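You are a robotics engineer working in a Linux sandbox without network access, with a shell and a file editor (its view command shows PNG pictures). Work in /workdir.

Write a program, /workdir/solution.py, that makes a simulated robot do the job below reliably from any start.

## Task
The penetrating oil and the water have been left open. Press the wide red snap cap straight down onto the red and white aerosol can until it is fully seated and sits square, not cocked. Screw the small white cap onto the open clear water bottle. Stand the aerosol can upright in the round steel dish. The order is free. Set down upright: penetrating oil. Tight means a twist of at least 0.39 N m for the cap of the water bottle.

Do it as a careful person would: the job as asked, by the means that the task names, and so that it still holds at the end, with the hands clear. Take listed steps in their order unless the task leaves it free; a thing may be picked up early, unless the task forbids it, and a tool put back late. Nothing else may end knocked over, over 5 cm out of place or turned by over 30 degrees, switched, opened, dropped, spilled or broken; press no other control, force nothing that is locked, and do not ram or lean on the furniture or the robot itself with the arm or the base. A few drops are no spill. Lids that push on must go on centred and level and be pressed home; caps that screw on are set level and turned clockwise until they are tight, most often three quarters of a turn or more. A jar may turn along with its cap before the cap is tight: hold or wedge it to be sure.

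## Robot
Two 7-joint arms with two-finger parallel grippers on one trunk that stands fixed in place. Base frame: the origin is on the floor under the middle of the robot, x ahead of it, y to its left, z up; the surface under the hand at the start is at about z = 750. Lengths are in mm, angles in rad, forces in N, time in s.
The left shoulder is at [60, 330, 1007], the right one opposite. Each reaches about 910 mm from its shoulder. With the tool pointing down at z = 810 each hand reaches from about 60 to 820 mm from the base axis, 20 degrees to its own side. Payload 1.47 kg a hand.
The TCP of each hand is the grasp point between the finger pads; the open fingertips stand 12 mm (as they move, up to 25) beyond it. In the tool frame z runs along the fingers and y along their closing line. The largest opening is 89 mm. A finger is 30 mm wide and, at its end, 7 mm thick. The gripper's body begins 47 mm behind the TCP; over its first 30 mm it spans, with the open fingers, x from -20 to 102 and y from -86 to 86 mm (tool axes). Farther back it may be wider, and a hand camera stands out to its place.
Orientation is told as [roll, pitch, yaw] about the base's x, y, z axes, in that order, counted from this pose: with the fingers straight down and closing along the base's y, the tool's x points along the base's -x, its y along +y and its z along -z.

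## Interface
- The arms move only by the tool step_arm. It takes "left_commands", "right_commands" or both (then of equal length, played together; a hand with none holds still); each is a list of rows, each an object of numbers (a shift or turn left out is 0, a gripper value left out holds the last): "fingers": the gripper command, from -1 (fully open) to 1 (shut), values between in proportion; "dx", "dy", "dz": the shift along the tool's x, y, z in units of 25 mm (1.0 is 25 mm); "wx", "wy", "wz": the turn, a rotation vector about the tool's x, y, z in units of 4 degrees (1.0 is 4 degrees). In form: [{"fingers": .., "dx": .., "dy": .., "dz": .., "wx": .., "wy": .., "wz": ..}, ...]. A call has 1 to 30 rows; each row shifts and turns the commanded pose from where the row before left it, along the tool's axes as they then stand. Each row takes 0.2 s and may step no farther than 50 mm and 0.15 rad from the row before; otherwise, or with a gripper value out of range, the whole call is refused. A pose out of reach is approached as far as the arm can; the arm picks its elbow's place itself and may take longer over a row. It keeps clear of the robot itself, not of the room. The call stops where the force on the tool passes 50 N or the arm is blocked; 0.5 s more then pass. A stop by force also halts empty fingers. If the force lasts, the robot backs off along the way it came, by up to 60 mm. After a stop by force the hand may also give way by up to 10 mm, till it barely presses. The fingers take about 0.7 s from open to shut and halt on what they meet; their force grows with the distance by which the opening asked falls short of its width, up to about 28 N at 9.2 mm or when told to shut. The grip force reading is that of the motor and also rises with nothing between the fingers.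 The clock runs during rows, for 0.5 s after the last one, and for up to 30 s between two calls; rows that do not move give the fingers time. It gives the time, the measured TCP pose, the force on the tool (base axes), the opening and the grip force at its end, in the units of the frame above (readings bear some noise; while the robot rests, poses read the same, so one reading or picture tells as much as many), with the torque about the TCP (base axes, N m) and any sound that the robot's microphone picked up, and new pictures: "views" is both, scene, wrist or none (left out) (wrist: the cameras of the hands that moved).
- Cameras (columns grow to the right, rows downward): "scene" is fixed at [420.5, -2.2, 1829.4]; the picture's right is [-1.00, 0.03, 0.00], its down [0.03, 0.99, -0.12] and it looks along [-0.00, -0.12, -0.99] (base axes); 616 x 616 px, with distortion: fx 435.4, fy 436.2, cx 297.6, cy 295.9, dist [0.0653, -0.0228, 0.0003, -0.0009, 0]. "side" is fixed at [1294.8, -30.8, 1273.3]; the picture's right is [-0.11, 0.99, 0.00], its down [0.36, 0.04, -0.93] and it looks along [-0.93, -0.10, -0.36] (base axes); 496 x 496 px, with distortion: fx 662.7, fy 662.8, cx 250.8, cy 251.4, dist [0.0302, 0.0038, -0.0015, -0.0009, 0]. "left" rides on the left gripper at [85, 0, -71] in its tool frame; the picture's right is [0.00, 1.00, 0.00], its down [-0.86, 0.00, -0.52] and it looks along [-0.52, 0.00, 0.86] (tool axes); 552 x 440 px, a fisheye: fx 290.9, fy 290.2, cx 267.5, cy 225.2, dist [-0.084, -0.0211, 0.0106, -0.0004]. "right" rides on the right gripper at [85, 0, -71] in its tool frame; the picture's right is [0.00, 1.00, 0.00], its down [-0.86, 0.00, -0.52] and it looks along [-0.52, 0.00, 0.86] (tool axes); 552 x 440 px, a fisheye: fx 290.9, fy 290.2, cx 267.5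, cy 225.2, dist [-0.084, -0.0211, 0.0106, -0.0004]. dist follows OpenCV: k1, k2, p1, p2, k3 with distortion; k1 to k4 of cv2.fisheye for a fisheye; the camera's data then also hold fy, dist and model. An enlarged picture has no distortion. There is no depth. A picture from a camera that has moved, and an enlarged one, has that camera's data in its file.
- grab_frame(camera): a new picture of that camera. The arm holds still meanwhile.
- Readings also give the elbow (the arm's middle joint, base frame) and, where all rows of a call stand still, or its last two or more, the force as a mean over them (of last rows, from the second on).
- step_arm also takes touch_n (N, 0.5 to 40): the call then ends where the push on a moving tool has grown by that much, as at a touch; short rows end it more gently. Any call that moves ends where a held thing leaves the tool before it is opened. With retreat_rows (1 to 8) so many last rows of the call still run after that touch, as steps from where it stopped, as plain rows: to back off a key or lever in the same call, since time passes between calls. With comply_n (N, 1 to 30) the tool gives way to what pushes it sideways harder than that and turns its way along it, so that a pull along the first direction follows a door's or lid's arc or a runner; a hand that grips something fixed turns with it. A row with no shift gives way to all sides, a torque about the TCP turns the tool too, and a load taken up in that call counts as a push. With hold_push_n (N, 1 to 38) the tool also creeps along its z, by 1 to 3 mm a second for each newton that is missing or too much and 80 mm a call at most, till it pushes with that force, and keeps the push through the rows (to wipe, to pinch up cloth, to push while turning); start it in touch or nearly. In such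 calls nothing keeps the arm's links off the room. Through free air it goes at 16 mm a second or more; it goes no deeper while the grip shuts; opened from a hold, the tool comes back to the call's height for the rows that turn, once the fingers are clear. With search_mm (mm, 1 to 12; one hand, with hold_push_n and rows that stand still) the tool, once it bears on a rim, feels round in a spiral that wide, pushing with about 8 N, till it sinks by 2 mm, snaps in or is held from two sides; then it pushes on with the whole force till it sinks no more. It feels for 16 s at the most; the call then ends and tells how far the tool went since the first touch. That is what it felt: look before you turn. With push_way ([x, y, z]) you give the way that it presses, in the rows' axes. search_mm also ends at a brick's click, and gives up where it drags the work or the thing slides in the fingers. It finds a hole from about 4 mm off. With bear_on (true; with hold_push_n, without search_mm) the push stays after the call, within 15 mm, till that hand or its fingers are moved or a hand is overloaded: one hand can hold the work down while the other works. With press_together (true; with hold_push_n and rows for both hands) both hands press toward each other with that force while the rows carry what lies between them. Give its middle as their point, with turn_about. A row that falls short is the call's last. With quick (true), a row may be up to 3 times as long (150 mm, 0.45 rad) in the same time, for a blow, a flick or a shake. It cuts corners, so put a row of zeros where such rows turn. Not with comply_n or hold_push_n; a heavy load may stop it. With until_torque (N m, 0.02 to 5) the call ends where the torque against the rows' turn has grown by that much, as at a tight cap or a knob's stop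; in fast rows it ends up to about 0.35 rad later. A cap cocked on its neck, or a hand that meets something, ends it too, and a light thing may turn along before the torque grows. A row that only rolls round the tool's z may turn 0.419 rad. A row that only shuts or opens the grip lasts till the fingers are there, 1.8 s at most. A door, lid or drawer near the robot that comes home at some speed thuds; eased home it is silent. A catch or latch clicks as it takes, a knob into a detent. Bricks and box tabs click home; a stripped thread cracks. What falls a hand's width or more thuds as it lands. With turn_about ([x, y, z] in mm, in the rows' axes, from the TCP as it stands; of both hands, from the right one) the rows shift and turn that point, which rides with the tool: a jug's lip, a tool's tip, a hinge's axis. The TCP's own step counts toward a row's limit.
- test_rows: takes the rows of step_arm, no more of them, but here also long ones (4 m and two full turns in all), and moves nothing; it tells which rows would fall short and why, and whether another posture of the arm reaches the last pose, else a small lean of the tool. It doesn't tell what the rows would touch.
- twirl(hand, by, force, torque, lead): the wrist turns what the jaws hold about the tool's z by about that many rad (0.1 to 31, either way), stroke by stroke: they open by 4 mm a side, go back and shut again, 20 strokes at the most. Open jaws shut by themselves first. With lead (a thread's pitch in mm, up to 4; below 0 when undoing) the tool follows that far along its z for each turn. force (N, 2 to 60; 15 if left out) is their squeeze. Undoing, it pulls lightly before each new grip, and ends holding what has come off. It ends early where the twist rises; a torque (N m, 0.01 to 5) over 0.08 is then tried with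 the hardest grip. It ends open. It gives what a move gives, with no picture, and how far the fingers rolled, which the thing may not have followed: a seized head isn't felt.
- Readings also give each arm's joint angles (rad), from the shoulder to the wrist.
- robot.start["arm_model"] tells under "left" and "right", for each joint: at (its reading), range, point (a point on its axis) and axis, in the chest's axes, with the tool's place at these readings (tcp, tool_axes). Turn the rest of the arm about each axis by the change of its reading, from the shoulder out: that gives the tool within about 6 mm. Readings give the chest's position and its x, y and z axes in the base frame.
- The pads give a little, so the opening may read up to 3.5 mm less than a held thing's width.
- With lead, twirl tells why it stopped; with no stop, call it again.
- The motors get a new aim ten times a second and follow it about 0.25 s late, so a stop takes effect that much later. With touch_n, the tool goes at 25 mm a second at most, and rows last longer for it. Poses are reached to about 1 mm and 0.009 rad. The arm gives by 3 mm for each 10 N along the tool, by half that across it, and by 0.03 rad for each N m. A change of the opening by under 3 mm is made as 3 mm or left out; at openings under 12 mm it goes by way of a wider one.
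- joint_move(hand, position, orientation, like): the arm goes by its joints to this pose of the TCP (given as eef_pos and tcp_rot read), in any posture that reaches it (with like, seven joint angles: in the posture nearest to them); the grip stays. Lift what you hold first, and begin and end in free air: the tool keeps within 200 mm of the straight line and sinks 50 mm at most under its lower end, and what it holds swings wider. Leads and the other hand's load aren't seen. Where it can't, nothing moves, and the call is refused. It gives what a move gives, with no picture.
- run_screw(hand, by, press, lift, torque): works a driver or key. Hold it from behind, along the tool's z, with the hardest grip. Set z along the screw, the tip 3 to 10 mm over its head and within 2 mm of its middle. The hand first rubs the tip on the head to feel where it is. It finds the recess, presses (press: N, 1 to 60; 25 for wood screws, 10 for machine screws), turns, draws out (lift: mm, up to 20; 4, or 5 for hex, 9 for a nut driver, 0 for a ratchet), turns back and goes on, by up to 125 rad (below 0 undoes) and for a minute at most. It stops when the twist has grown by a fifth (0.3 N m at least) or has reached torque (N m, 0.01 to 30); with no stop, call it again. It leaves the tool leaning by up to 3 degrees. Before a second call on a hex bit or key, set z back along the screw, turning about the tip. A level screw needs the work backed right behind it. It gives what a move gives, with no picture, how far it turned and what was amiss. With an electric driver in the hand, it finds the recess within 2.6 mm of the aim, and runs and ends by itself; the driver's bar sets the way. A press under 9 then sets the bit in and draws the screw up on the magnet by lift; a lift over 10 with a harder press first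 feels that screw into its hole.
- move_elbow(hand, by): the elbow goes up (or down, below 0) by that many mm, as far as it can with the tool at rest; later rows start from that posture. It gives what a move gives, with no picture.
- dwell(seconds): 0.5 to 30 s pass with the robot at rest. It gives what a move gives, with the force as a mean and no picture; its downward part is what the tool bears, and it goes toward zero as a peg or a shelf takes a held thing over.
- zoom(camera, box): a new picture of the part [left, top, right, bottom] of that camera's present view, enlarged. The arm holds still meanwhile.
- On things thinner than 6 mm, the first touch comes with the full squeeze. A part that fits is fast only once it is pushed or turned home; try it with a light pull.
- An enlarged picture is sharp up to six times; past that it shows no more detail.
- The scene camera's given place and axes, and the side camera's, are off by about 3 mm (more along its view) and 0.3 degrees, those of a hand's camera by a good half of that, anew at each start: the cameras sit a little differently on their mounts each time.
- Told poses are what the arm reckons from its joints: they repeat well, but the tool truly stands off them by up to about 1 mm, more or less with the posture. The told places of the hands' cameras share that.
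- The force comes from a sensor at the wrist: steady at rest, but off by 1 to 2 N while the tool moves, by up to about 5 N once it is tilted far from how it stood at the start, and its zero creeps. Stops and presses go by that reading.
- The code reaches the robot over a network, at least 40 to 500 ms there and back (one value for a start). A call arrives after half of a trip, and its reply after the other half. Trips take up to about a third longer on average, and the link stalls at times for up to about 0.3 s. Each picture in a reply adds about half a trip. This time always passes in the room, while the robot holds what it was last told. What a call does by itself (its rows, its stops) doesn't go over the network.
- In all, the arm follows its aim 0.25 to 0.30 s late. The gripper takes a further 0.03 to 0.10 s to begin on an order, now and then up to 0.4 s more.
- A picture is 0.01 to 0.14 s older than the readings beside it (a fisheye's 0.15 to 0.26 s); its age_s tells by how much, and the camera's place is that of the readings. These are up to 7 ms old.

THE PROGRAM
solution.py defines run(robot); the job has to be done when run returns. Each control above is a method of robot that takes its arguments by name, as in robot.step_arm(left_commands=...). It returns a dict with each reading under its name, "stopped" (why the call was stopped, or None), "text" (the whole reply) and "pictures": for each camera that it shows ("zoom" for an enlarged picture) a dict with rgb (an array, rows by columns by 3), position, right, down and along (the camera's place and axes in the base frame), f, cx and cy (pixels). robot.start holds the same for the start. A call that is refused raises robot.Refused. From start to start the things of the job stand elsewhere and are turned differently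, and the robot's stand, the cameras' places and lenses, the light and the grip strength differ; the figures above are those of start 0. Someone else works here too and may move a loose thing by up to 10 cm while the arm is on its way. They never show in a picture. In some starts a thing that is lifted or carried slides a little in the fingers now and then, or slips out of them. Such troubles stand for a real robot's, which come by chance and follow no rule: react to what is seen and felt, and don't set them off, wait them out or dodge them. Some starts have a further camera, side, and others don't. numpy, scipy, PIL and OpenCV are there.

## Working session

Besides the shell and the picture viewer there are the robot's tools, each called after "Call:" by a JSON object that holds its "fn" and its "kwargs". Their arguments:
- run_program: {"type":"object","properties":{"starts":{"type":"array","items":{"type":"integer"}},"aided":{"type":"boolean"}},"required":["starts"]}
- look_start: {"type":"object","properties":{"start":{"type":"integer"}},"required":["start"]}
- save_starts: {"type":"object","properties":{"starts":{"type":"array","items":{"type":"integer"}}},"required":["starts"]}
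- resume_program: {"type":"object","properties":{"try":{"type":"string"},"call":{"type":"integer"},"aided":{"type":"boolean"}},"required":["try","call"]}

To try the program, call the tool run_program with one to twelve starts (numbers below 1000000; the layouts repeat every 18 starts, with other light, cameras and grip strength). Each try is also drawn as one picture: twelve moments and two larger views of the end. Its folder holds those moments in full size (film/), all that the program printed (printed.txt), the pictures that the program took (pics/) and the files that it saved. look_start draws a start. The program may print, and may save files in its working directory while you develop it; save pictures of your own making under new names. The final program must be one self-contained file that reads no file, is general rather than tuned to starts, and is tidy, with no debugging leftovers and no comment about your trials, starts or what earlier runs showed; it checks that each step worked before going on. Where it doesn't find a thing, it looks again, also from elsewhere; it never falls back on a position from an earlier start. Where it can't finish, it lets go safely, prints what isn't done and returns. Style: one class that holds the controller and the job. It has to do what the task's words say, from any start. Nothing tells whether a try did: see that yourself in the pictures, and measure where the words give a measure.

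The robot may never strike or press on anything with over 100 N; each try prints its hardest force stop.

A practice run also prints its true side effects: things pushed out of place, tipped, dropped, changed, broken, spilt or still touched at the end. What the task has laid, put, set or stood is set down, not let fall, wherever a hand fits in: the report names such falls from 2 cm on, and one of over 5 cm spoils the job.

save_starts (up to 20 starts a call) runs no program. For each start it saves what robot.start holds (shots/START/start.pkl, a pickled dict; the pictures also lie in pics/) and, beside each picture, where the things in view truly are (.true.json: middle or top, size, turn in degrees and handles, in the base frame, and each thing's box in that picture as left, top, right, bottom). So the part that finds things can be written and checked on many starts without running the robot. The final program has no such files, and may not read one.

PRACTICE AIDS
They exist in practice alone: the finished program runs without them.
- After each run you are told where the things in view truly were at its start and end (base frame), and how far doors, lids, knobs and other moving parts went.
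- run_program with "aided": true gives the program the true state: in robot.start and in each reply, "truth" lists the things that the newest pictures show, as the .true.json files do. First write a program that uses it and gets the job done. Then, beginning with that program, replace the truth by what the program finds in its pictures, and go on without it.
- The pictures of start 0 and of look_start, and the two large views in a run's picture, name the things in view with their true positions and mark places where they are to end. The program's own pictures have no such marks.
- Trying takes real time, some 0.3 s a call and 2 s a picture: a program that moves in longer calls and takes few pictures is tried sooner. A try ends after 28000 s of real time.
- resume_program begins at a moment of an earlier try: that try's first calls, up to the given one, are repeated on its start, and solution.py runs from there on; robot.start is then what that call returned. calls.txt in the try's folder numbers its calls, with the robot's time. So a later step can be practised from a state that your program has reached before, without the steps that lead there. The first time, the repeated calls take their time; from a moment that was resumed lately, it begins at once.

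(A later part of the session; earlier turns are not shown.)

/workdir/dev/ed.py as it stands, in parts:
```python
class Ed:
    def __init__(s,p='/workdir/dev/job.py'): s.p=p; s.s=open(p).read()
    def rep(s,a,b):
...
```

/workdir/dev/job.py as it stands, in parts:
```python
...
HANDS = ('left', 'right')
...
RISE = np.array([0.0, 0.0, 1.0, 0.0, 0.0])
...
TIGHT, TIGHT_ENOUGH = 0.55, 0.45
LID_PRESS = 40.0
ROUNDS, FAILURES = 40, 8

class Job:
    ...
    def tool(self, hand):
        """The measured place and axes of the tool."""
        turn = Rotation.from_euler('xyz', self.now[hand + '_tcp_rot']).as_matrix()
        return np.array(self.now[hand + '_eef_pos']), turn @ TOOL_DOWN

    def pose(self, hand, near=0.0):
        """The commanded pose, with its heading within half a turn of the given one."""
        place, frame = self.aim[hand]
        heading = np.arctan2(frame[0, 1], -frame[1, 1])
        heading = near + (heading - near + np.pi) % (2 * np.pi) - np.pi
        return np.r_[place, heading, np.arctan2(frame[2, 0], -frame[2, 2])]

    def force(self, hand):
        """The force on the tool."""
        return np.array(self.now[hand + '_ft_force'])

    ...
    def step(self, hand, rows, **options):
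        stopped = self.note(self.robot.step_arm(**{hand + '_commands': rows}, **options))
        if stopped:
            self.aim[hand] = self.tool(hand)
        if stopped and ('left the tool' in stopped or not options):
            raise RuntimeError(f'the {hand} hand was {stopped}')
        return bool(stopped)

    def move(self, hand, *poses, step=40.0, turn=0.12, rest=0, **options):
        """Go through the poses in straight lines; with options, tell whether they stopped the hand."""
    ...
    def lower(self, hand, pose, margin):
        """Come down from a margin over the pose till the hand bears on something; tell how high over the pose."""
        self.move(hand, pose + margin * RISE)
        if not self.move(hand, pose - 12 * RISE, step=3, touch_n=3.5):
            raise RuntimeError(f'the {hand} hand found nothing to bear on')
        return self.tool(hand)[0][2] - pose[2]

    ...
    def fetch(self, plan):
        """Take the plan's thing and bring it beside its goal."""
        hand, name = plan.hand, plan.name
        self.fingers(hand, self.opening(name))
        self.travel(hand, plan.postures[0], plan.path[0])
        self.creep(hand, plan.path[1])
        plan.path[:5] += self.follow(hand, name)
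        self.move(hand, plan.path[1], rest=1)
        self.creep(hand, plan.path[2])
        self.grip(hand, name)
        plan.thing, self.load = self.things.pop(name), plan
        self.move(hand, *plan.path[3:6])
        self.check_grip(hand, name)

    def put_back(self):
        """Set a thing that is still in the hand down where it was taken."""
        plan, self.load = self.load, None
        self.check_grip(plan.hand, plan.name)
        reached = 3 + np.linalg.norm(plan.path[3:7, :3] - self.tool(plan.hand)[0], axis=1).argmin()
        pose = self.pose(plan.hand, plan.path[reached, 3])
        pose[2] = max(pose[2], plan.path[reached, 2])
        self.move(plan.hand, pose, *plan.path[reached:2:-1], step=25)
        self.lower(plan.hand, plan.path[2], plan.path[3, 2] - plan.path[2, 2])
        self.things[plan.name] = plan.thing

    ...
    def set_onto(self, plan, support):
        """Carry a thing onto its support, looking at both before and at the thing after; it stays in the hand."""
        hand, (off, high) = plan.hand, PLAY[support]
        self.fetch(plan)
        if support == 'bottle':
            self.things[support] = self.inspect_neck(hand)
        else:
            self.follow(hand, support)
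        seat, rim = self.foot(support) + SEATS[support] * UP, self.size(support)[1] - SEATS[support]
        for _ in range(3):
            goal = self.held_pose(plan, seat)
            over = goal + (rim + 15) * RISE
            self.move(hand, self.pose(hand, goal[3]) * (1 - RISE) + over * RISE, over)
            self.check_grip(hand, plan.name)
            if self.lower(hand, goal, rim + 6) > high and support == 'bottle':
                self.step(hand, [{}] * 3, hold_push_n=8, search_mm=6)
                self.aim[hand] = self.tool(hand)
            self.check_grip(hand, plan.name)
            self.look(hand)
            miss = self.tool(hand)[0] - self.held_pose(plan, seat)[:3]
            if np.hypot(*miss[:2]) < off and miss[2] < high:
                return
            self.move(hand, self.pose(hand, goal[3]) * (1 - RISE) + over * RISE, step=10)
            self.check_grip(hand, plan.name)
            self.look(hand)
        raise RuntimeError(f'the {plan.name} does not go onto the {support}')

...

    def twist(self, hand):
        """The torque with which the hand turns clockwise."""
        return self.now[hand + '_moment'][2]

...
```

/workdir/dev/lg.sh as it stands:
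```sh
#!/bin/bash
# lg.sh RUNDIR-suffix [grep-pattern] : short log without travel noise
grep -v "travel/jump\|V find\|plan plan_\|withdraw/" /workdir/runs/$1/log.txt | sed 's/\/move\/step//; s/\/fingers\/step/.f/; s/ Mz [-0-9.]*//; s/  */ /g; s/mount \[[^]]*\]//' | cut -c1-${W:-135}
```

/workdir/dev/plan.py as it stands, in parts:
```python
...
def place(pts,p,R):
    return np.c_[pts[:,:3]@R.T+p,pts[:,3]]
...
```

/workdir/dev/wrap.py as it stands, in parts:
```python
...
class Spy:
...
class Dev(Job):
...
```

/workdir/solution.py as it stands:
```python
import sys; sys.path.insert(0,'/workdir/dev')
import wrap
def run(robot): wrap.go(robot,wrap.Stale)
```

Call:
{"fn": "run_program", "kwargs": {"starts": [252,253,254,255,256,257], "aided": true}}

```text
start 252: the program ran to its end; ended at 535 s after 351 calls; force stops 0; side effects: none; picture: runs/040_start252/film.png
truly, at the start (base frame, mm): penetrating oil can middle [791.0, -176.0, 831.0], turned 106.0 degrees; bottle of water middle [397.0, 17.0, 844.0], turned 19.0 degrees; nipple dish top [392.0, -219.0, 764.0], turned -41.0 degrees; steel parts dish middle [392.0, -219.0, 771.0], turned -41.0 degrees; lid middle [620.0, -140.0, 773.0], turned -90.0 degrees; spanner middle [635.0, -300.0, 754.0], turned -78.0 degrees; cap of the water bottle middle [560.0, -20.0, 758.0], turned -90.0 degrees
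truly, at the end (base frame, mm): penetrating oil can middle [393.0, -217.0, 845.0], turned 124.0 degrees; bottle of water middle [397.0, 18.0, 844.0], turned 16.0 degrees; nipple dish top [392.0, -219.0, 764.0], turned -41.0 degrees; lid middle [393.0, -217.0, 917.0], turned -40.0 degrees
truly, parts that move: spoke 4 anticlockwise of the valve hole turns from 0 (shut) to 25 (open) degrees: -0 at the start, -0 to -0 on the way, -0 at the end; spoke 2 anticlockwise of the valve hole turns from 0 (shut) to 25 (open) degrees: -0 at the start, -0 to -0 on the way, -0 at the end; spoke 3 anticlockwise of the valve hole turns from 0 (shut) to 25 (open) degrees: -0 at the start, -0 to -0 on the way, -0 at the end; spoke 5 anticlockwise of the valve hole turns from 0 (shut) to 25 (open) degrees: 0 at the start, 0 to 0 on the way, 0 at the end; spoke 6 anticlockwise of the valve hole turns from 0 (shut) to 25 (open) degrees: -0 at the start, -0 to -0 on the way, -0 at the end; spoke 8 anticlockwise of the valve hole turns from 0 (shut) to 25 (open) degrees: 0 at the start, 0 to 0 on the way, 0 at the end; spoke 1 anticlockwise of the valve hole turns from 0 (shut) to 25 (open) degrees: -0 at the start, -0 to -0 on the way, -0 at the end; spoke 7 anticlockwise of the valve hole turns from 0 (shut) to 25 (open) degrees: 0 at the start, 0 to 0 on the way, 0 at the end
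[13] stale cap 50 at 193
[64] the cap has been moved
[82] stale lid 15 at 54
[183] stale dish 30 at 22
[209] the dish has been moved
[225] stale bottle 30 at 141
[253] the bottle has been moved
[268] stale capped can 30 at 168
[292] the dish has been moved
[332] the bottle has been moved

start 253: the program ran to its end; ended at 958 s after 445 calls; force stops 0; side effects: lubricant tipped; lubricant on the floor; lubricant/cap on the floor; picture: runs/040_start253/film.png
truly, at the start (base frame, mm): penetrating oil can middle [531.0, 33.0, 831.0], turned 2.0 degrees; bottle of water middle [512.0, 126.0, 844.0], turned 126.0 degrees; nipple dish top [451.0, -148.0, 764.0], turned 172.0 degrees; steel parts dish middle [451.0, -148.0, 771.0], turned 172.0 degrees
truly, at the end (base frame, mm): penetrating oil can middle [245.0, 1746.0, 33.0], turned -90.0 degrees; bottle of water middle [513.0, 127.0, 844.0], turned 124.0 degrees; nipple dish top [451.0, -148.0, 764.0], turned 172.0 degrees
truly, parts that move: spoke 2 anticlockwise of the valve hole turns from 0 (shut) to 25 (open) degrees: -0 at the start, -0 to -0 on the way, -0 at the end; spoke 5 anticlockwise of the valve hole turns from 0 (shut) to 25 (open) degrees: 0 at the start, 0 to 0 on the way, 0 at the end; spoke 3 anticlockwise of the valve hole turns from 0 (shut) to 25 (open) degrees: -0 at the start, -0 to -0 on the way, -0 at the end; spoke 1 anticlockwise of the valve hole turns from 0 (shut) to 25 (open) degrees: -0 at the start, -0 to -0 on the way, -0 at the end; spoke 9 anticlockwise of the valve hole turns from 0 (shut) to 25 (open) degrees: 0 at the start, 0 to 0 on the way, 0 at the end; spoke 11 anticlockwise of the valve hole turns from 0 (shut) to 25 (open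) degrees: 0 at the start, 0 to 0 on the way, 0 at the end; spoke 13 anticlockwise of the valve hole turns from 0 (shut) to 25 (open) degrees: 0 at the start, 0 to 0 on the way, 0 at the end; spoke 28 anticlockwise of the valve hole turns from 0 (shut) to 25 (open) degrees: -0 at the start, -0 to -0 on the way, -0 at the end
[16] stale bottle 22 at 132
[119] the left hand fell short of its aim
[140] stale lid 30 at 194
[171] the lid has been moved
[217] the capped bottle has been moved
[233] stale can 30 at 266
[273] the can has been moved
[278] the right hand was stopped in row 16 (right hand): the held thing left the tool; the commanded pose is now the measured one
[474] stale dish 70 at 310
[502] the right hand was stopped in row 5 (right hand): the held thing left the tool; the commanded pose is now the measured one
[502] the right hand does not hold the capped can
[575] the can is nowhere to be seen
[639] the can is nowhere to be seen
[703] the can is nowhere to be seen
[765] the can is nowhere to be seen
[830] the can is nowhere to be seen
[894] the can is nowhere to be seen
[958] Not done: the lid is not pressed home on the can, and the can is not in the dish

start 254: the program ran to its end; ended at 345 s after 217 calls; force stops 0; side effects: none; picture: runs/040_start254/film.png
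truly, at the start (base frame, mm): penetrating oil can middle [758.0, -50.0, 831.0], turned -77.0 degrees; bottle of water middle [532.0, 188.0, 844.0], turned -23.0 degrees; nipple dish top [470.0, -75.0, 764.0], turned 20.0 degrees; steel parts dish middle [470.0, -75.0, 771.0], turned 20.0 degrees
truly, at the end (base frame, mm): penetrating oil can middle [472.0, -75.0, 845.0], turned -69.0 degrees; bottle of water middle [532.0, 188.0, 844.0], turned -25.0 degrees; nipple dish top [470.0, -75.0, 764.0], turned 20.0 degrees; cap of the water bottle middle [532.0, 188.0, 934.0], turned 3.0 degrees
truly, parts that move: spoke 5 anticlockwise of the valve hole turns from 0 (shut) to 25 (open) degrees: 0 at the start, 0 to 0 on the way, 0 at the end; spoke 3 anticlockwise of the valve hole turns from 0 (shut) to 25 (open) degrees: -0 at the start, -0 to -0 on the way, -0 at the end; spoke 4 anticlockwise of the valve hole turns from 0 (shut) to 25 (open) degrees: -0 at the start, -0 to -0 on the way, -0 at the end; spoke 6 anticlockwise of the valve hole turns from 0 (shut) to 25 (open) degrees: -0 at the start, -0 to -0 on the way, -0 at the end; spoke 7 anticlockwise of the valve hole turns from 0 (shut) to 25 (open) degrees: 0 at the start, 0 to 0 on the way, 0 at the end; spoke 2 anticlockwise of the valve hole turns from 0 (shut) to 25 (open) degrees: -0 at the start, -0 to -0 on the way, -0 at the end; spoke 8 anticlockwise of the valve hole turns from 0 (shut) to 25 (open) degrees: 0 at the start, 0 to 0 on the way, 0 at the end; spoke 9 anticlockwise of the valve hole turns from 0 (shut) to 25 (open) degrees: 0 at the start, 0 to 0 on the way, 0 at the end
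[14] stale cap 22 at 188
[163] stale lid 22 at 276
[272] stale capped can 70 at 350
[288] the capped can has been moved
[296] stale dish 15 at 190

start 255: the program ran to its end; ended at 472 s after 235 calls; force stops 0; side effects: none; picture: runs/040_start255/film.png
truly, at the start (base frame, mm): penetrating oil can middle [809.0, -124.0, 831.0], turned -120.0 degrees; bottle of water middle [284.0, 55.0, 844.0], turned 173.0 degrees; nipple dish top [370.0, -229.0, 764.0], turned -8.0 degrees; steel parts dish middle [370.0, -229.0, 771.0], turned -8.0 degrees; cap of the water bottle middle [460.0, -20.0, 758.0], turned -90.0 degrees; lid middle [520.0, -140.0, 773.0], turned -90.0 degrees; spanner middle [535.0, -300.0, 754.0], turned -78.0 degrees; spoke 6 anticlockwise of the valve hole middle [656.0, 309.0, 867.0], turned to -0.0 degrees (shut 0.0, open 25.0); spoke 8 anticlockwise of the valve hole middle [669.0, 299.0, 868.0], turned to 0.0 degrees (shut 0.0, open 25.0); spoke 5 anticlockwise of the valve hole middle [624.0, 342.0, 842.0], turned to 0.0 degrees (shut 0.0, open 25.0); spoke 7 anticlockwise of the valve hole middle [665.0, 292.0, 842.0], turned to 0.0 degrees (shut 0.0, open 25.0); spoke 4 anticlockwise of the valve hole middle [628.0, 367.0, 867.0], turned to -0.0 degrees (shut 0.0, open 25.0); spoke 3 anticlockwise of the valve hole middle [621.0, 358.0, 842.0], turned to -0.0 degrees (shut 0.0, open 25.0); spoke 9 anticlockwise of the valve hole middle [678.0, 284.0, 836.0], turned to 0.0 degrees (shut 0.0, open 25.0); spoke 2 anticlockwise of the valve hole middle [627.0, 383.0, 862.0], turned to -0.0 degrees (shut 0.0, open 25.0); axle nut middle [640.0, -235.0, 754.0], turned -90.0 degrees
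truly, at the end (base frame, mm): penetrating oil can middle [373.0, -230.0, 845.0], turned -124.0 degrees; bottle of water middle [283.0, 55.0, 844.0], turned 170.0 degrees; nipple dish top [370.0, -229.0, 764.0], turned -8.0 degrees; lid middle [373.0, -230.0, 917.0], turned -102.0 degrees; kitchen scale tare button middle [544.0, -575.0, 769.0], slid to -0.0 (shut 0.0, open 2.0); spoke 2 anticlockwise of the valve hole middle [627.0, 383.0, 862.0], turned to -0.0 degrees (shut 0.0, open 25.0); spoke 4 anticlockwise of the valve hole middle [628.0, 367.0, 867.0], turned to -0.0 degrees (shut 0.0, open 25.0)
truly, parts that move: spoke 6 anticlockwise of the valve hole turns from 0 (shut) to 25 (open) degrees: -0 at the start, -0 to -0 on the way, -0 at the end; spoke 8 anticlockwise of the valve hole turns from 0 (shut) to 25 (open) degrees: 0 at the start, 0 to 0 on the way, 0 at the end; spoke 5 anticlockwise of the valve hole turns from 0 (shut) to 25 (open) degrees: 0 at the start, 0 to 0 on the way, 0 at the end; spoke 7 anticlockwise of the valve hole turns from 0 (shut) to 25 (open) degrees: 0 at the start, 0 to 0 on the way, 0 at the end; spoke 4 anticlockwise of the valve hole turns from 0 (shut) to 25 (open) degrees: -0 at the start, -0 to -0 on the way, -0 at the end; spoke 3 anticlockwise of the valve hole turns from 0 (shut) to 25 (open) degrees: -0 at the start, -0 to -0 on the way, -0 at the end; spoke 9 anticlockwise of the valve hole turns from 0 (shut) to 25 (open) degrees: 0 at the start, 0 to 0 on the way, 0 at the end; spoke 2 anticlockwise of the valve hole turns from 0 (shut) to 25 (open) degrees: -0 at the start, -0 to -0 on the way, -0 at the end
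[16] stale bottle 100 at 354
[34] it found no way there; nothing moved
[42] stale can 15 at 107
[180] stale dish 70 at 355
[215] the dish is not where it was
[236] stale cap 22 at 202
[408] stale capped can 22 at 64

start 256: the program ran to its end; ended at 420 s after 274 calls; force stops 0; side effects: none; picture: runs/040_start256/film.png
truly, at the start (base frame, mm): penetrating oil can middle [589.0, -41.0, 831.0], turned -105.0 degrees; bottle of water middle [471.0, 49.0, 844.0], turned -47.0 degrees; nipple dish top [506.0, -216.0, 764.0], turned 109.0 degrees; steel parts dish middle [506.0, -216.0, 771.0], turned 109.0 degrees
truly, at the end (base frame, mm): penetrating oil can middle [508.0, -214.0, 845.0], turned -108.0 degrees; bottle of water middle [472.0, 50.0, 844.0], turned -47.0 degrees; nipple dish top [506.0, -216.0, 764.0], turned 109.0 degrees; lid middle [508.0, -214.0, 917.0], turned -91.0 degrees
truly, parts that move: spoke 6 anticlockwise of the valve hole turns from 0 (shut) to 25 (open) degrees: -0 at the start, -0 to -0 on the way, -0 at the end; spoke 8 anticlockwise of the valve hole turns from 0 (shut) to 25 (open) degrees: 0 at the start, 0 to 0 on the way, 0 at the end; kitchen scale tare button slides from 0 (shut) to 2 (open) mm: -0 at the start, -0 to -0 on the way, -0 at the end; wheel axle turns from 0 (shut) to 360 (open) degrees: 0 at the start, 0 to 0 on the way, 0 at the end; sprockets on the hub turns from 0 (shut) to 360 (open) degrees: -0 at the start, -0 to -0 on the way, -0 at the end; spoke 12 anticlockwise of the valve hole turns from 0 (shut) to 25 (open) degrees: 0 at the start, 0 to 0 on the way, 0 at the end; spoke 3 anticlockwise of the valve hole turns from 0 (shut) to 25 (open) degrees: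 -0 at the start, -0 to -0 on the way, -0 at the end; spoke 1 anticlockwise of the valve hole turns from 0 (shut) to 25 (open) degrees: -0 at the start, -0 to -0 on the way, -0 at the end
[14] stale bottle 100 at 250
[14] no way is open for the next step
[14] stale can 15 at 19
[84] stale capped can 100 at 318
[99] the capped can has been moved
[108] stale cap 70 at 23
[130] the cap is not where it was
[140] stale dish 30 at 309
[164] the dish has been moved

start 257: the program ran to its end; ended at 536 s after 315 calls; force stops 1, the hardest at 50 N; side effects: none; picture: runs/040_start257/film.png
truly, at the start (base frame, mm): penetrating oil can middle [732.0, -64.0, 831.0], turned 156.0 degrees; bottle of water middle [448.0, 85.0, 844.0], turned -24.0 degrees; nipple dish top [441.0, -163.0, 764.0], turned 27.0 degrees; cap of the water bottle middle [560.0, 30.0, 758.0], turned -90.0 degrees; steel parts dish middle [441.0, -163.0, 771.0], turned 27.0 degrees; lid middle [620.0, -90.0, 773.0], turned -90.0 degrees
truly, at the end (base frame, mm): penetrating oil can middle [443.0, -160.0, 845.0], turned 135.0 degrees; bottle of water middle [450.0, 89.0, 844.0], turned -26.0 degrees; nipple dish top [441.0, -163.0, 764.0], turned 27.0 degrees; lid middle [443.0, -160.0, 917.0], turned -102.0 degrees
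truly, parts that move: spoke 4 anticlockwise of the valve hole turns from 0 (shut) to 25 (open) degrees: -0 at the start, -0 to -0 on the way, -0 at the end; spoke 5 anticlockwise of the valve hole turns from 0 (shut) to 25 (open) degrees: 0 at the start, 0 to 0 on the way, 0 at the end; spoke 6 anticlockwise of the valve hole turns from 0 (shut) to 25 (open) degrees: -0 at the start, -0 to -0 on the way, -0 at the end; spoke 3 anticlockwise of the valve hole turns from 0 (shut) to 25 (open) degrees: -0 at the start, -0 to -0 on the way, -0 at the end; spoke 2 anticlockwise of the valve hole turns from 0 (shut) to 25 (open) degrees: -0 at the start, -0 to -0 on the way, -0 at the end; spoke 8 anticlockwise of the valve hole turns from 0 (shut) to 25 (open) degrees: 0 at the start, 0 to 0 on the way, 0 at the end; spoke 7 anticlockwise of the valve hole turns from 0 (shut) to 25 (open) degrees: 0 at the start, 0 to 0 on the way, 0 at the end; kitchen scale tare button slides from 0 (shut) to 2 (open) mm: -0 at the start, -0 to -0 on the way, -0 at the end
[15] stale bottle 50 at 206
[55] the bottle has been moved
[71] stale lid 70 at 247
[103] the lid has been moved
[113] stale cap 15 at 34
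[259] stale can 22 at 239
[372] stale capped can 50 at 97
[388] the capped can has been moved
[396] stale dish 70 at 134
[424] the dish has been moved
[471] the right hand was stopped in row 5 (right hand): the held thing left the tool; the commanded pose is now the measured one
[471] the right hand does not hold the capped can
```

```bash
cd /workdir; W=175 dev/lg.sh 040_start253 | awk '/stale dish/{f=1} f' | head -24; echo; grep -B7 -A4 "passed its limit" runs/040_start257/log.txt | cut -c1-210; echo; grep -B8 "fell short" runs/040_start253/log.txt | cut -c1-170
```

```text
!! stale dish 70 at 310
 V fetch capped can right 4.0 [-52. 0.] > [-64. 0.] [527. 33.] > [ 497. -202.] lift 62
251 [482.7] fetch.f r [309.4, -520.2, 1136.8] F [0.3, -1.0, 0.5] w 88.8 0.1 
255 [491.9] travel r [526.7, 34.6, 979.8] F [0.3, -0.9, 0.5] w 88.8 0.1 
 V inspect right capped can 0.74 err [0.7, -2.2, 7.0] miss [ 0.66 -2.1 0. ]  #50
257 [493.8] fetch r [527.2, 32.1, 979.8] F [0.2, -1.2, 0.3] w 88.8 0.1 
258 [498.6] creep r [527.6, 32.1, 885.2] F [0.0, -1.2, 0.7] w 88.8 0.1 
259 [500.1] grip.f r [527.4, 32.4, 885.9] F [0.0, -0.9, 1.9] w 65.9 27.3 
 ~ can [527, 32, 831] 0 3
 ~ lid [527, 32, 903] 0 -74
260 [501.9] fetch r [484.0, -37.3, 945.8] F [0.2, -1.1, 0.3] w 54.0 0.1 stopped in row 5 (right hand): the held thing left the tool; the commanded pose is now the measured one
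 ~ can [457, -18, 811] 68 -17
 ~ lid [405, -59, 838] 68 -58
!! the right hand was stopped in row 5 (right hand): the held thing left the tool; the commanded pose is now the measured one
!! the right hand does not hold the capped can
 ~ can [360, 149, 783] 90 -57
 ~ lid [300, 110, 783] 90 -57
262 [505.3] attempt r [484.0, -37.2, 985.9] F [0.1, -1.0, 0.3] w 88.8 0.0 thud
 ~ can [252, 810, 33] 90 90
 ~ can [245, 1746, 33] 90 -90
276 [531.6] travel l [469.9, 98.9, 1120.1] F [0.3, -0.1, -0.2] w 88.8 0.0 
286 [557.9] travel r [470.4, -99.4, 1119.9] F [-0.3, -1.0, 0.1] w 88.8 0.0 
 V survey dish(451,-151)0.74 capped bottle(512,125)0.77
!! the can is nowhere to be seen

   V held cap 0.92 err [-0.7, 1.1, -0.1] slid [-1.4  -0.58 -1.81] #34
100 [188.4] set_onto/move/step l [452.8, 87.4, 981.5] F [-0.4, -0.6, 0.0] Mz 0.0 w 31.1 27.9  
        ~ cap [452, 88, 962] 1 -90
101 [189.4] lower/move/step l [452.1, 87.5, 972.4] F [0.2, -0.5, -0.1] Mz 0.0 w 31.1 28.0  
        ~ cap [451, 87, 953] 1 -90
102 [191.0] lower/move/step l [452.6, 87.1, 965.6] F [0.3, -0.7, 0.2] Mz -0.01 w 31.1 28.1 stopped in row 5 (left hand): the force on the tool changed by as much as was asked; the commanded pose now li 
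        ~ cap [452, 87, 946] 1 -90
103 [196.9] close_bottle/set_onto/step l [451.8, 90.2, 957.1] F [0.6, -0.2, -1.2] Mz -0.02 w 31.1 27.8 stopped in row 3 (right hand): the force on the tool passed its limit at 50 N (the readings are from after 
        ~ bottle [450, 89, 845] 1 -25
        ~ cap [451, 90, 938] 1 -89
        ~ bottle [450, 89, 846] 1 -25
   V held cap 0.93 err [-1.0, 0.5, -0.4] slid [-1.65  0.   -2.  ] #35

54 [113.5] screw_cap/move/step l [511.5, 139.4, 956.7] F [-1.8, -5.7, 4.1] Mz -0.01 w 48.9 3.4  
        ~ bottle [513, 128, 844] 1 124
        ~ cap [512, 130, 937] 1 -95
55 [114.7] stroke/fingers/step l [511.5, 139.7, 956.7] F [-1.8, -5.6, 4.2] Mz -0.01 w 48.9 4.1  
        ~ bottle [513, 129, 844] 1 124
56 [118.6] stroke/move/step l [515.5, 138.8, 951.0] F [0.3, -0.1, -0.3] Mz 0.0 w 47.6 0.0  
        ~ bottle [513, 127, 844] 0 124
        ~ cap [513, 127, 937] 0 -91
!! the left hand fell short of its aim
```

```bash
cd /workdir && grep -H -B12 -A3 "left the tool; the commanded pose is now the measured one$" runs/01[6-9]*/log.txt runs/0[234]*/log.txt | grep "V fetch\|left the tool\|grip/\|~ can\|~ lid\|~ cap" | grep -v '!!' | sed 's/runs\///; s/\/log.txt[-:] */ /; s/  */ /g; s/ F \[[^]]*\] Mz [-0-9.]*//; s/(.... hand).*//; s/(..... hand).*//; s/fingers\/step//; s/move\/step//' | cut -c1-120 | tail -60
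```

```text
017_start159 88 [157.9] grip/ r [519.9, -138.8, 781.6] w 59.8 25.1 
017_start159 ~ lid [521, -140, 773] 0 -90
017_start159 89 [160.6] fetch/ r [706.6, -124.7, 963.1] w 0.0 22.1 stopped in row 10 
017_start159 ~ lid [699, -102, 774] 179 -144
017_start159 ~ lid [699, -102, 773] 180 -144
023_start225 109 [188.5] grip/ r [622.3, -89.8, 781.5] w 58.9 25.1 
023_start225 ~ lid [621, -89, 773] 0 -90
023_start225 110 [190.4] fetch/ r [653.8, -78.0, 961.9] w 0.0 22.5 stopped in row 6 
023_start225 ~ lid [636, -144, 782] 90 -98
023_start225 ~ lid [636, -143, 783] 90 -98
023_start229 100 [176.3] grip/ r [619.8, -87.6, 781.5] w 58.9 26.5 
023_start229 ~ lid [621, -88, 773] 0 -90
023_start229 101 [178.1] fetch/ r [619.9, -88.0, 944.6] w 0.0 22.2 stopped in row 5 
023_start229 ~ lid [624, -86, 773] 0 -100
031_start234 165 [266.3] grip/ r [558.3, -20.5, 779.8] w 31.7 27.4 
031_start234 ~ cap [559, -20, 758] 0 -90
031_start234 166 [268.0] fetch/ r [515.5, -15.0, 909.6] w 0.0 20.4 stopped in row 4 
031_start234 ~ cap [590, -66, 758] 180 -179
031_start235 140 [235.9] grip/ l [529.0, 27.0, 886.3] w 66.1 27.4 
031_start235 ~ can [530, 30, 831] 0 2
031_start235 ~ lid [530, 30, 903] 0 -45
031_start235 141 [237.7] fetch/ l [499.5, -47.3, 948.7] w 54.2 0.0 stopped in row 4 
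031_start235 ~ can [541, 21, 831] 1 -24
031_start235 ~ lid [540, 21, 903] 1 -71
031_start235 ~ can [541, 20, 831] 0 -24
034_start249 99 [171.3] grip/ r [522.3, -140.5, 781.1] w 58.9 24.7 
034_start249 ~ lid [522, -139, 773] 0 -89
034_start249 100 [173.2] fetch/ r [604.3, -139.0, 924.8] w 0.0 19.6 stopped in row 6 
034_start249 ~ lid [577, -140, 773] 0 -88
040_start253 137 [269.4] grip/ r [670.6, -39.7, 780.6] w 59.6 23.2 
040_start253 ~ lid [456, -41, 952] 0 -96
040_start253 140 [277.8] put_back/ r [670.9, -39.4, 809.5] w 0.8 2.9 stopped in row 16 
040_start253 ~ lid [637, -67, 773] 0 -65
040_start253 259 [500.1] grip/ r [527.4, 32.4, 885.9] w 65.9 27.3 
040_start253 ~ can [527, 32, 831] 0 3
040_start253 ~ lid [527, 32, 903] 0 -74
040_start253 260 [501.9] fetch/ r [484.0, -37.3, 945.8] w 54.0 0.1 stopped in row 5 
040_start253 ~ can [457, -18, 811] 68 -17
040_start253 ~ lid [405, -59, 838] 68 -58
040_start253 ~ can [360, 149, 783] 90 -57
040_start257 269 [468.7] grip/ r [563.6, -87.6, 886.4] w 65.5 27.8 
040_start257 ~ can [563, -87, 831] 0 142
040_start257 ~ lid [563, -87, 903] 0 -96
040_start257 270 [470.6] fetch/ r [483.8, -55.7, 947.7] w 54.0 0.1 stopped in row 5 
040_start257 ~ can [578, -91, 831] 0 138
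040_start257 ~ lid [578, -90, 903] 0 -99
040_start257 ~ lid [578, -91, 903] 0 -99
```

```bash
cd /workdir && W=165 dev/lg.sh 040_start253 | sed -n 2,48p | cut -c1-150; grep -h "V neck" runs/040*/log.txt
```

```text
!! stale bottle 22 at 132
23 [36.7] travel r [414.4, 162.2, 1011.8] F [-0.2, 0.2, 0.4] w 88.8 0.1 
24 [43.7] creep r [415.1, 161.7, 861.5] F [-0.4, 0.1, 0.6] w 88.8 0.0 
28 [52.4] travel l [501.5, 141.9, 1015.4] F [-0.1, -0.1, 0.6] w 88.8 0.1 
 V inspect left bottle 0.68 err [-0.6, 1.6, 0.0] miss [ 9.74 -14.74 0. ]  #6
30 [54.2] hold_bottle r [423.9, 147.3, 861.7] F [-0.3, 0.5, 0.8] w 88.8 0.1 
31 [58.5] creep r [507.7, 128.7, 861.3] F [-0.6, 0.5, 0.6] w 88.8 0.1 
32 [60.6] grip.f r [507.4, 129.0, 862.2] F [-0.9, 0.2, 0.4] w 58.0 26.1 
 ~ bottle [513, 127, 844] 0 126
 V fetch cap left 10.2 [-20. 0.] > [-22. 0.] [625. 65.] > [511. 128.] lift 208
33 [62.1] fetch.f l [501.6, 141.8, 1014.4] F [0.1, -0.2, 0.5] w 56.0 0.1 
37 [69.5] travel l [624.4, 66.5, 950.2] F [0.3, 0.0, 0.3] w 56.0 0.1 
38 [75.5] creep l [624.5, 66.7, 821.2] F [0.4, -0.1, 0.3] w 56.0 0.0 
 V inspect left cap 0.97 err [0.4, 1.4, 0.0] miss [-14.74 16.18 0. ]  #7
40 [77.5] fetch l [610.5, 83.0, 822.0] F [0.2, 0.0, 0.2] w 56.0 0.0 
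41 [80.1] creep l [610.4, 82.6, 780.6] F [0.2, -0.1, 0.3] w 56.0 0.0 
42 [81.4] grip.f l [610.4, 82.6, 781.0] F [0.3, -0.2, 0.5] w 31.2 27.4 
 ~ cap [611, 82, 758] 0 -90
43 [84.4] fetch l [496.7, 133.8, 987.9] F [0.1, -0.2, 0.0] w 31.2 27.0 
 ~ cap [498, 133, 965] 0 -93
 V neck 0.61 err [0.6, 1.6, 0.0] miss [2.21 0.96 0. ] #8
 V held cap 0.92 err [0.4, 0.8, 1.8] slid [ 1.59 -0.58 -0.43] #9
47 [87.6] set_onto l [511.3, 129.3, 983.0] F [0.4, 0.1, 0.4] w 31.2 26.5 
 ~ cap [512, 129, 960] 0 -93
48 [88.7] lower l [511.9, 129.4, 973.8] F [0.2, 0.2, -0.2] w 31.2 26.7 
 ~ cap [513, 129, 951] 0 -93
49 [90.5] lower l [512.1, 129.2, 968.7] F [0.2, 0.3, 0.3] w 31.2 27.4 stopped in row 4 (left hand): the force on the tool changed by as much as was as
 ~ cap [513, 129, 946] 0 -93
50 [108.6] close_bottle/set_onto/step l [510.2, 134.2, 959.8] F [-4.3, -12.0, 9.4] w 31.2 26.5 
 ~ bottle [512, 131, 845] 2 125
 ~ cap [511, 133, 937] 1 -94
 V held cap 0.89 err [-0.4, 0.7, 0.8] slid [ 0.29 -0.22 0.49] #10
53 [112.4] screw_cap.f l [509.5, 132.0, 959.5] F [0.2, 0.0, -0.1] w 47.6 0.0 
 ~ bottle [513, 127, 844] 1 124
 ~ cap [512, 128, 937] 1 -95
54 [113.5] screw_cap l [511.5, 139.4, 956.7] F [-1.8, -5.7, 4.1] w 48.9 3.4 
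 ~ bottle [513, 128, 844] 1 124
 ~ cap [512, 130, 937] 1 -95
55 [114.7] stroke.f l [511.5, 139.7, 956.7] F [-1.8, -5.6, 4.2] w 48.9 4.1 
 ~ bottle [513, 129, 844] 1 124
56 [118.6] stroke l [515.5, 138.8, 951.0] F [0.3, -0.1, -0.3] w 47.6 0.0 
 ~ bottle [513, 127, 844] 0 124
 ~ cap [513, 127, 937] 0 -91
!! the left hand fell short of its aim
58 [122.0] attempt l [515.3, 138.5, 986.7] F [0.3, 0.0, -0.2] w 88.3 0.1 
63 [132.2] attempt r [507.5, 128.4, 901.6] F [-0.3, 0.3, 0.5] w 88.8 0.0 
64 [134.3] attempt r [507.8, 128.0, 1051.8] F [-0.3, 0.4, 0.5] w 88.8 0.1 
   V neck 0.70 err [-0.9, 0.4, 0.0] miss [-1.62  0.35  0.  ] #75
   V neck 0.61 err [0.6, 1.6, 0.0] miss [2.21 0.96 0.  ] #8
   V neck 0.73 err [-0.1, -0.4, 0.0] miss [ 0.21 -0.36  0.  ] #8
   V neck 0.67 err [-0.2, -0.6, 0.0] miss [-0.57 -0.36  0.  ] #36
   V neck 0.71 err [1.5, -0.9, 0.0] miss [ 1.26 -0.15  0.  ] #51
   V neck 0.55 err [1.5, 0.7, 0.0] miss [2.74 1.82 0.  ] #33
```

```bash
cd /workdir && cat > dev/x5.py <<'EOF'
import sys; sys.path.insert(0,'/workdir/dev')
import wrap,numpy as np
from job import *
def run(robot):
    spy=wrap.Spy(robot); J=wrap.Dev(spy)
    print((robot.start.get('stopped') or '')[75:])
    hand=[h for h in HANDS if 28<J.now[h+'_width']<34][0]
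    M=lambda: np.array(J.now[hand+'_moment'])
    z0=J.tool(hand)[0][2]
    for i in range(5):
        rim=J.pose(hand)
        J.move(hand,rim+2*RISE,rest=2); F0,M0=J.force(hand),M()
        J.move(hand,rim-4*RISE,rest=2); F,Mo=J.force(hand)-F0,(M()-M0)*1000
        r=(np.array([-Mo[1],Mo[0]])-30*F[:2])/F[2]
        side=r/np.linalg.norm(r)
        over=rim+np.r_[1.8*side,0,0,0]
        J.move(hand,rim+3*RISE)
        h=J.lower(hand,over-9*RISE,12)
        print(i,'F',F.round(1),'M',Mo.round(),'r',r.round(1),'at',J.tool(hand)[0].round(1),'sank %.1f'%(z0-J.tool(hand)[0][2]))
        if z0-J.tool(hand)[0][2]>4.5: break
EOF
cp dev/x5.py solution.py
```

```text
(no output)
```

Call:
{"fn": "resume_program", "kwargs": {"try": "040_start253", "call": 49, "aided": true}}

```text
start 253: the program ran to its end; ended at 126 s after 25 calls; force stops 0; side effects: water bottle is still touched; water bottle/cap is still touched; picture: runs/041_start253/film.png
truly, at the start (base frame, mm): penetrating oil can middle [531.0, 33.0, 831.0], turned 2.0 degrees; bottle of water middle [512.0, 126.0, 844.0], turned 126.0 degrees; nipple dish top [451.0, -148.0, 764.0], turned 172.0 degrees; steel parts dish middle [451.0, -148.0, 771.0], turned 172.0 degrees
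truly, at the end (base frame, mm): penetrating oil can middle [531.0, 33.0, 831.0], turned 2.0 degrees; bottle of water middle [513.0, 127.0, 844.0], turned 126.0 degrees; nipple dish top [451.0, -148.0, 764.0], turned 172.0 degrees; cap of the water bottle middle [512.0, 128.0, 946.0], turned -93.0 degrees; lid middle [670.0, -40.0, 773.0], turned -90.0 degrees; steel parts dish middle [451.0, -148.0, 771.0], turned 172.0 degrees; spanner middle [685.0, -200.0, 754.0], turned -78.0 degrees; axle nut middle [790.0, -135.0, 754.0], turned -90.0 degrees; spoke 7 anticlockwise of the valve hole middle [815.0, 392.0, 842.0], turned to 0.0 degrees (shut 0.0, open 25.0); spoke 6 anticlockwise of the valve hole middle [806.0, 409.0, 867.0], turned to -0.0 degrees (shut 0.0, open 25.0); spoke 9 anticlockwise of the valve hole middle [828.0, 384.0, 836.0], turned to 0.0 degrees (shut 0.0, open 25.0); spoke 5 anticlockwise of the valve hole middle [774.0, 442.0, 842.0], turned to 0.0 degrees (shut 0.0, open 25.0); spoke 8 anticlockwise of the valve hole middle [819.0, 399.0, 868.0], turned to 0.0 degrees (shut 0.0, open 25.0); spoke 3 anticlockwise of the valve hole middle [771.0, 458.0, 842.0], turned to -0.0 degrees (shut 0.0, open 25.0); spoke 4 anticlockwise of the valve hole middle [778.0, 467.0, 867.0], turned to -0.0 degrees (shut 0.0, open 25.0); spoke 2 anticlockwise of the valve hole middle [777.0, 483.0, 862.0], turned to -0.0 degrees (shut 0.0, open 25.0)
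truly, parts that move: spoke 2 anticlockwise of the valve hole turns from 0 (shut) to 25 (open) degrees: -0 at the start, -0 to -0 on the way, -0 at the end; spoke 5 anticlockwise of the valve hole turns from 0 (shut) to 25 (open) degrees: 0 at the start, 0 to 0 on the way, 0 at the end; spoke 3 anticlockwise of the valve hole turns from 0 (shut) to 25 (open) degrees: -0 at the start, -0 to -0 on the way, -0 at the end; spoke 1 anticlockwise of the valve hole turns from 0 (shut) to 25 (open) degrees: -0 at the start, -0 to -0 on the way, -0 at the end; spoke 9 anticlockwise of the valve hole turns from 0 (shut) to 25 (open) degrees: 0 at the start, 0 to 0 on the way, 0 at the end; spoke 11 anticlockwise of the valve hole turns from 0 (shut) to 25 (open) degrees: 0 at the start, 0 to 0 on the way, 0 at the end; spoke 13 anticlockwise of the valve hole turns from 0 (shut) to 25 (open) degrees: 0 at the start, 0 to 0 on the way, 0 at the end; spoke 7 anticlockwise of the valve hole turns from 0 (shut) to 25 (open) degrees: 0 at the start, 0 to 0 on the way, 0 at the end
as asked; the commanded pose now lies on the row's line, as far along as the tool got
0 F [ 0.1 -0.2 -0.1] M [  0. -20.  10.] r [-170.  -60.] at [510.3 128.4 969. ] sank -0.1
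1 F [-1.1  0.6  5.9] M [40. 10. 10.] r [3.9 3.7] at [511.7 129.5 968.7] sank 0.2
2 F [-1.1  0.4  6.1] M [-120.  -10.  -20.] r [  7.  -21.6] at [511.9 128.1 967.8] sank 1.1
3 F [ 0.4 -0.1  0.4] M [-10.  30.   0.] r [-105.   -17.5] at [511.  127.4 968.5] sank 0.4
4 F [-0.7  1.   6.3] M [110. -40.  10.] r [ 9.7 12.7] at [511.  129.  968.5] sank 0.4
```

Call:
{"fn": "resume_program", "kwargs": {"try": "040_start257", "call": 102, "aided": true}}

```text
start 257: the program ran to its end; ended at 223 s after 25 calls; force stops 0; side effects: water bottle is still touched; water bottle/cap is still touched; picture: runs/042_start257/film.png
truly, at the start (base frame, mm): penetrating oil can middle [732.0, -64.0, 831.0], turned 156.0 degrees; bottle of water middle [448.0, 85.0, 844.0], turned -24.0 degrees; nipple dish top [441.0, -163.0, 764.0], turned 27.0 degrees; cap of the water bottle middle [560.0, 30.0, 758.0], turned -90.0 degrees; steel parts dish middle [441.0, -163.0, 771.0], turned 27.0 degrees; lid middle [620.0, -90.0, 773.0], turned -90.0 degrees
truly, at the end (base frame, mm): penetrating oil can middle [732.0, -64.0, 831.0], turned 156.0 degrees; bottle of water middle [450.0, 88.0, 844.0], turned -25.0 degrees; nipple dish top [441.0, -163.0, 764.0], turned 27.0 degrees; cap of the water bottle middle [447.0, 87.0, 946.0], turned -91.0 degrees; lid middle [620.0, -90.0, 773.0], turned -90.0 degrees; steel parts dish middle [441.0, -163.0, 771.0], turned 27.0 degrees; spoke 7 anticlockwise of the valve hole middle [765.0, 342.0, 842.0], turned to 0.0 degrees (shut 0.0, open 25.0); spanner middle [635.0, -250.0, 754.0], turned -78.0 degrees; spoke 6 anticlockwise of the valve hole middle [756.0, 359.0, 867.0], turned to -0.0 degrees (shut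 0.0, open 25.0); spoke 5 anticlockwise of the valve hole middle [724.0, 392.0, 842.0], turned to 0.0 degrees (shut 0.0, open 25.0); spoke 9 anticlockwise of the valve hole middle [778.0, 334.0, 836.0], turned to 0.0 degrees (shut 0.0, open 25.0); spoke 8 anticlockwise of the valve hole middle [769.0, 349.0, 868.0], turned to 0.0 degrees (shut 0.0, open 25.0); axle nut middle [740.0, -185.0, 754.0], turned -90.0 degrees; spoke 3 anticlockwise of the valve hole middle [721.0, 408.0, 842.0], turned to -0.0 degrees (shut 0.0, open 25.0); spoke 4 anticlockwise of the valve hole middle [728.0, 417.0, 867.0], turned to -0.0 degrees (shut 0.0, open 25.0); spoke 2 anticlockwise of the valve hole middle [727.0, 433.0, 862.0], turned to -0.0 degrees (shut 0.0, open 25.0)
truly, parts that move: spoke 4 anticlockwise of the valve hole turns from 0 (shut) to 25 (open) degrees: -0 at the start, -0 to -0 on the way, -0 at the end; spoke 5 anticlockwise of the valve hole turns from 0 (shut) to 25 (open) degrees: 0 at the start, 0 to 0 on the way, 0 at the end; spoke 6 anticlockwise of the valve hole turns from 0 (shut) to 25 (open) degrees: -0 at the start, -0 to -0 on the way, -0 at the end; spoke 3 anticlockwise of the valve hole turns from 0 (shut) to 25 (open) degrees: -0 at the start, -0 to -0 on the way, -0 at the end; spoke 2 anticlockwise of the valve hole turns from 0 (shut) to 25 (open) degrees: -0 at the start, -0 to -0 on the way, -0 at the end; spoke 8 anticlockwise of the valve hole turns from 0 (shut) to 25 (open) degrees: 0 at the start, 0 to 0 on the way, 0 at the end; spoke 7 anticlockwise of the valve hole turns from 0 (shut) to 25 (open) degrees: 0 at the start, 0 to 0 on the way, 0 at the end; kitchen scale tare button slides from 0 (shut) to 2 (open) mm: -0 at the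 start, -0 to -0 on the way, -0 at the end
as asked; the commanded pose now lies on the row's line, as far along as the tool got
0 F [-1.9  1.   7.1] M [-10. 120.   0.] r [-8.9 -5.6] at [451.3  85.9 965.4] sank 0.4
1 F [-0.6  1.   6.8] M [ 30. 100.  10.] r [-12.1   0. ] at [449.5  85.9 965.4] sank 0.4
2 F [-0.2  0.3  6.7] M [160.  90.  10.] r [-12.5  22.5] at [448.3  87.8 965.5] sank 0.3
3 F [-0.9  0.4  6.5] M [20. 30. 20.] r [-0.5  1.2] at [448.2  89.2 965.3] sank 0.5
4 F [-1.   0.9  6.3] M [-80.  40.   0.] r [ -1.6 -17. ] at [447.9  87.  965.2] sank 0.6
```

```bash
cd /workdir; cat > dev/x6.py <<'EOF'
import sys; sys.path.insert(0,'/workdir/dev')
import wrap,numpy as np
from job import *
def run(robot):
    spy=wrap.Spy(robot); J=wrap.Dev(spy)
    hand=[h for h in HANDS if 28<J.now[h+'_width']<34][0]
    t0=J.now['clock']
    def say(w): print(w,'%.1f'%(J.now['clock']-t0),J.tool(hand)[0].round(1),J.force(hand),(J.now['stopped'] or '')[20:80])
    say('start'); idle=J.force(hand)
    J.step(hand,[{}]*3,hold_push_n=8,search_mm=6); say('search')
    print([l for l in J.now['text'].split('\n') if not l.startswith(('left_','right_','clock','chest','truth'))][:3])
    J.aim[hand]=J.tool(hand)
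    for i in range(4):
        push=J.force(hand)-idle
        J.move(hand,J.pose(hand)+np.r_[push/1.8,0,0],rest=2); say('relax')
EOF
cp dev/x6.py solution.py
```

```text
(no output)
```

Call:
{"fn": "resume_program", "kwargs": {"try": "040_start253", "call": 49}}

```text
start 253: the program ran to its end; ended at 115 s after 5 calls; force stops 0; side effects: water bottle is still touched; water bottle/cap is still touched; picture: runs/043_start253/film.png
truly, at the start (base frame, mm): penetrating oil can middle [531.0, 33.0, 831.0], turned 2.0 degrees; bottle of water middle [512.0, 126.0, 844.0], turned 126.0 degrees; nipple dish top [451.0, -148.0, 764.0], turned 172.0 degrees; steel parts dish middle [451.0, -148.0, 771.0], turned 172.0 degrees
truly, at the end (base frame, mm): penetrating oil can middle [531.0, 33.0, 831.0], turned 2.0 degrees; bottle of water middle [512.0, 129.0, 844.0], turned 124.0 degrees; nipple dish top [451.0, -148.0, 764.0], turned 172.0 degrees; cap of the water bottle middle [510.0, 129.0, 937.0], turned -94.0 degrees; lid middle [670.0, -40.0, 773.0], turned -90.0 degrees; steel parts dish middle [451.0, -148.0, 771.0], turned 172.0 degrees; spanner middle [685.0, -200.0, 754.0], turned -78.0 degrees; axle nut middle [790.0, -135.0, 754.0], turned -90.0 degrees; spoke 7 anticlockwise of the valve hole middle [815.0, 392.0, 842.0], turned to 0.0 degrees (shut 0.0, open 25.0); spoke 6 anticlockwise of the valve hole middle [806.0, 409.0, 867.0], turned to -0.0 degrees (shut 0.0, open 25.0); spoke 9 anticlockwise of the valve hole middle [828.0, 384.0, 836.0], turned to 0.0 degrees (shut 0.0, open 25.0); spoke 5 anticlockwise of the valve hole middle [774.0, 442.0, 842.0], turned to 0.0 degrees (shut 0.0, open 25.0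); spoke 8 anticlockwise of the valve hole middle [819.0, 399.0, 868.0], turned to 0.0 degrees (shut 0.0, open 25.0); spoke 3 anticlockwise of the valve hole middle [771.0, 458.0, 842.0], turned to -0.0 degrees (shut 0.0, open 25.0); spoke 4 anticlockwise of the valve hole middle [778.0, 467.0, 867.0], turned to -0.0 degrees (shut 0.0, open 25.0); spoke 2 anticlockwise of the valve hole middle [777.0, 483.0, 862.0], turned to -0.0 degrees (shut 0.0, open 25.0)
truly, parts that move: spoke 7 anticlockwise of the valve hole turns from 0 (shut) to 25 (open) degrees: 0 at the start, 0 to 0 on the way, 0 at the end; spoke 6 anticlockwise of the valve hole turns from 0 (shut) to 25 (open) degrees: -0 at the start, -0 to -0 on the way, -0 at the end; spoke 9 anticlockwise of the valve hole turns from 0 (shut) to 25 (open) degrees: 0 at the start, 0 to 0 on the way, 0 at the end; spoke 5 anticlockwise of the valve hole turns from 0 (shut) to 25 (open) degrees: 0 at the start, 0 to 0 on the way, 0 at the end; spoke 8 anticlockwise of the valve hole turns from 0 (shut) to 25 (open) degrees: 0 at the start, 0 to 0 on the way, 0 at the end; spoke 3 anticlockwise of the valve hole turns from 0 (shut) to 25 (open) degrees: -0 at the start, -0 to -0 on the way, -0 at the end; spoke 4 anticlockwise of the valve hole turns from 0 (shut) to 25 (open) degrees: -0 at the start, -0 to -0 on the way, -0 at the end; spoke 2 anticlockwise of the valve hole turns from 0 (shut) to 25 (open) degrees: -0 at the start, -0 to -0 on the way, -0 at the end
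start 0.0 [512.  129.1 968.9] [0.2 0.3 0.3] ft hand): the force on the tool changed by as much as was as
search 18.1 [510.4 134.2 959.6] [ -4.3 -12.    9.4] 
["left joints allow a turn about the tool's z of: [2.967, -2.967]", 'the left tool went since the first touch: [-1.7, 5.9, 0.4]']
relax 19.7 [508.4 131.8 959.6] [-0.1 -6.4  2.2] 
relax 21.2 [509.2 130.5 959.6] [-0.7 -3.2  1.1] 
relax 22.7 [509.1 130.  959.6] [ 0.3 -2.4 -0.4] 
relax 24.3 [509.2 129.1 959.4] [ 0.5 -1.   2.4]
```

```bash
cd /workdir && python3 - <<'EOF'
p='dev/job.py'; s=open(p).read()
def rep(a,b):
    global s
    assert s.count(a)==1,(s.count(a),a)
    s=s.replace(a,b)
rep("""                self.step(hand, [{}] * 3, hold_push_n=8, search_mm=6)
                self.aim[hand] = self.tool(hand)
""","""                self.feel_for_neck(hand)
""")
rep("""    def twist(self, hand):
""","""    def feel_for_neck(self, hand):
        \"\"\"Push on the cap that bears on the neck's rim, feel round unless it sinks, and ease off.\"\"\"
        rim, idle = self.tool(hand)[0][2], self.force(hand)
        self.step(hand, [{}] * 12, hold_push_n=CAP_PUSH)
        if self.tool(hand)[0][2] > rim - 4:
            self.step(hand, [{}] * 3, hold_push_n=CAP_PUSH, search_mm=5)
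        for _ in range(6):
            self.aim[hand], push = self.tool(hand), self.force(hand) - idle
            if np.linalg.norm(push) < 2.5:
                break
            self.move(hand, self.pose(hand) + np.r_[push / STIFFNESS, 0, 0], rest=2)

    def twist(self, hand):
""")
rep("""LID_PRESS = 40.0
""","""LID_PRESS, CAP_PUSH = 40.0, 6.0
# Newtons for each mm by which the hand is held off its commanded place.
STIFFNESS = 1.6
# Steps for a row with a load: so slow that the hand halts before it could drag a slipped can over.
GENTLY = {'step': 12.0, 'turn': 0.06}
""")
rep("""        self.move(hand, *plan.path[3:6])
""","""        self.move(hand, *plan.path[3:6], **GENTLY)
""")
rep("""*plan.path[reached:2:-1], step=25)""","""*plan.path[reached:2:-1], **GENTLY)""")
open(p,'w').write(s)
EOF
cat > dev/x6.py <<'EOF'
import sys; sys.path.insert(0,'/workdir/dev')
import wrap,numpy as np
from job import *
def run(robot):
    spy=wrap.Spy(robot); J=wrap.Dev(spy)
    hand=[h for h in HANDS if 28<J.now[h+'_width']<34][0]
    J.feel_for_neck(hand)
    print(''.join(l[:150].rstrip()+'\n' for l in open('log.txt') if l[0].isdigit()))
EOF
cp dev/x6.py solution.py
```

```text
(no output)
```

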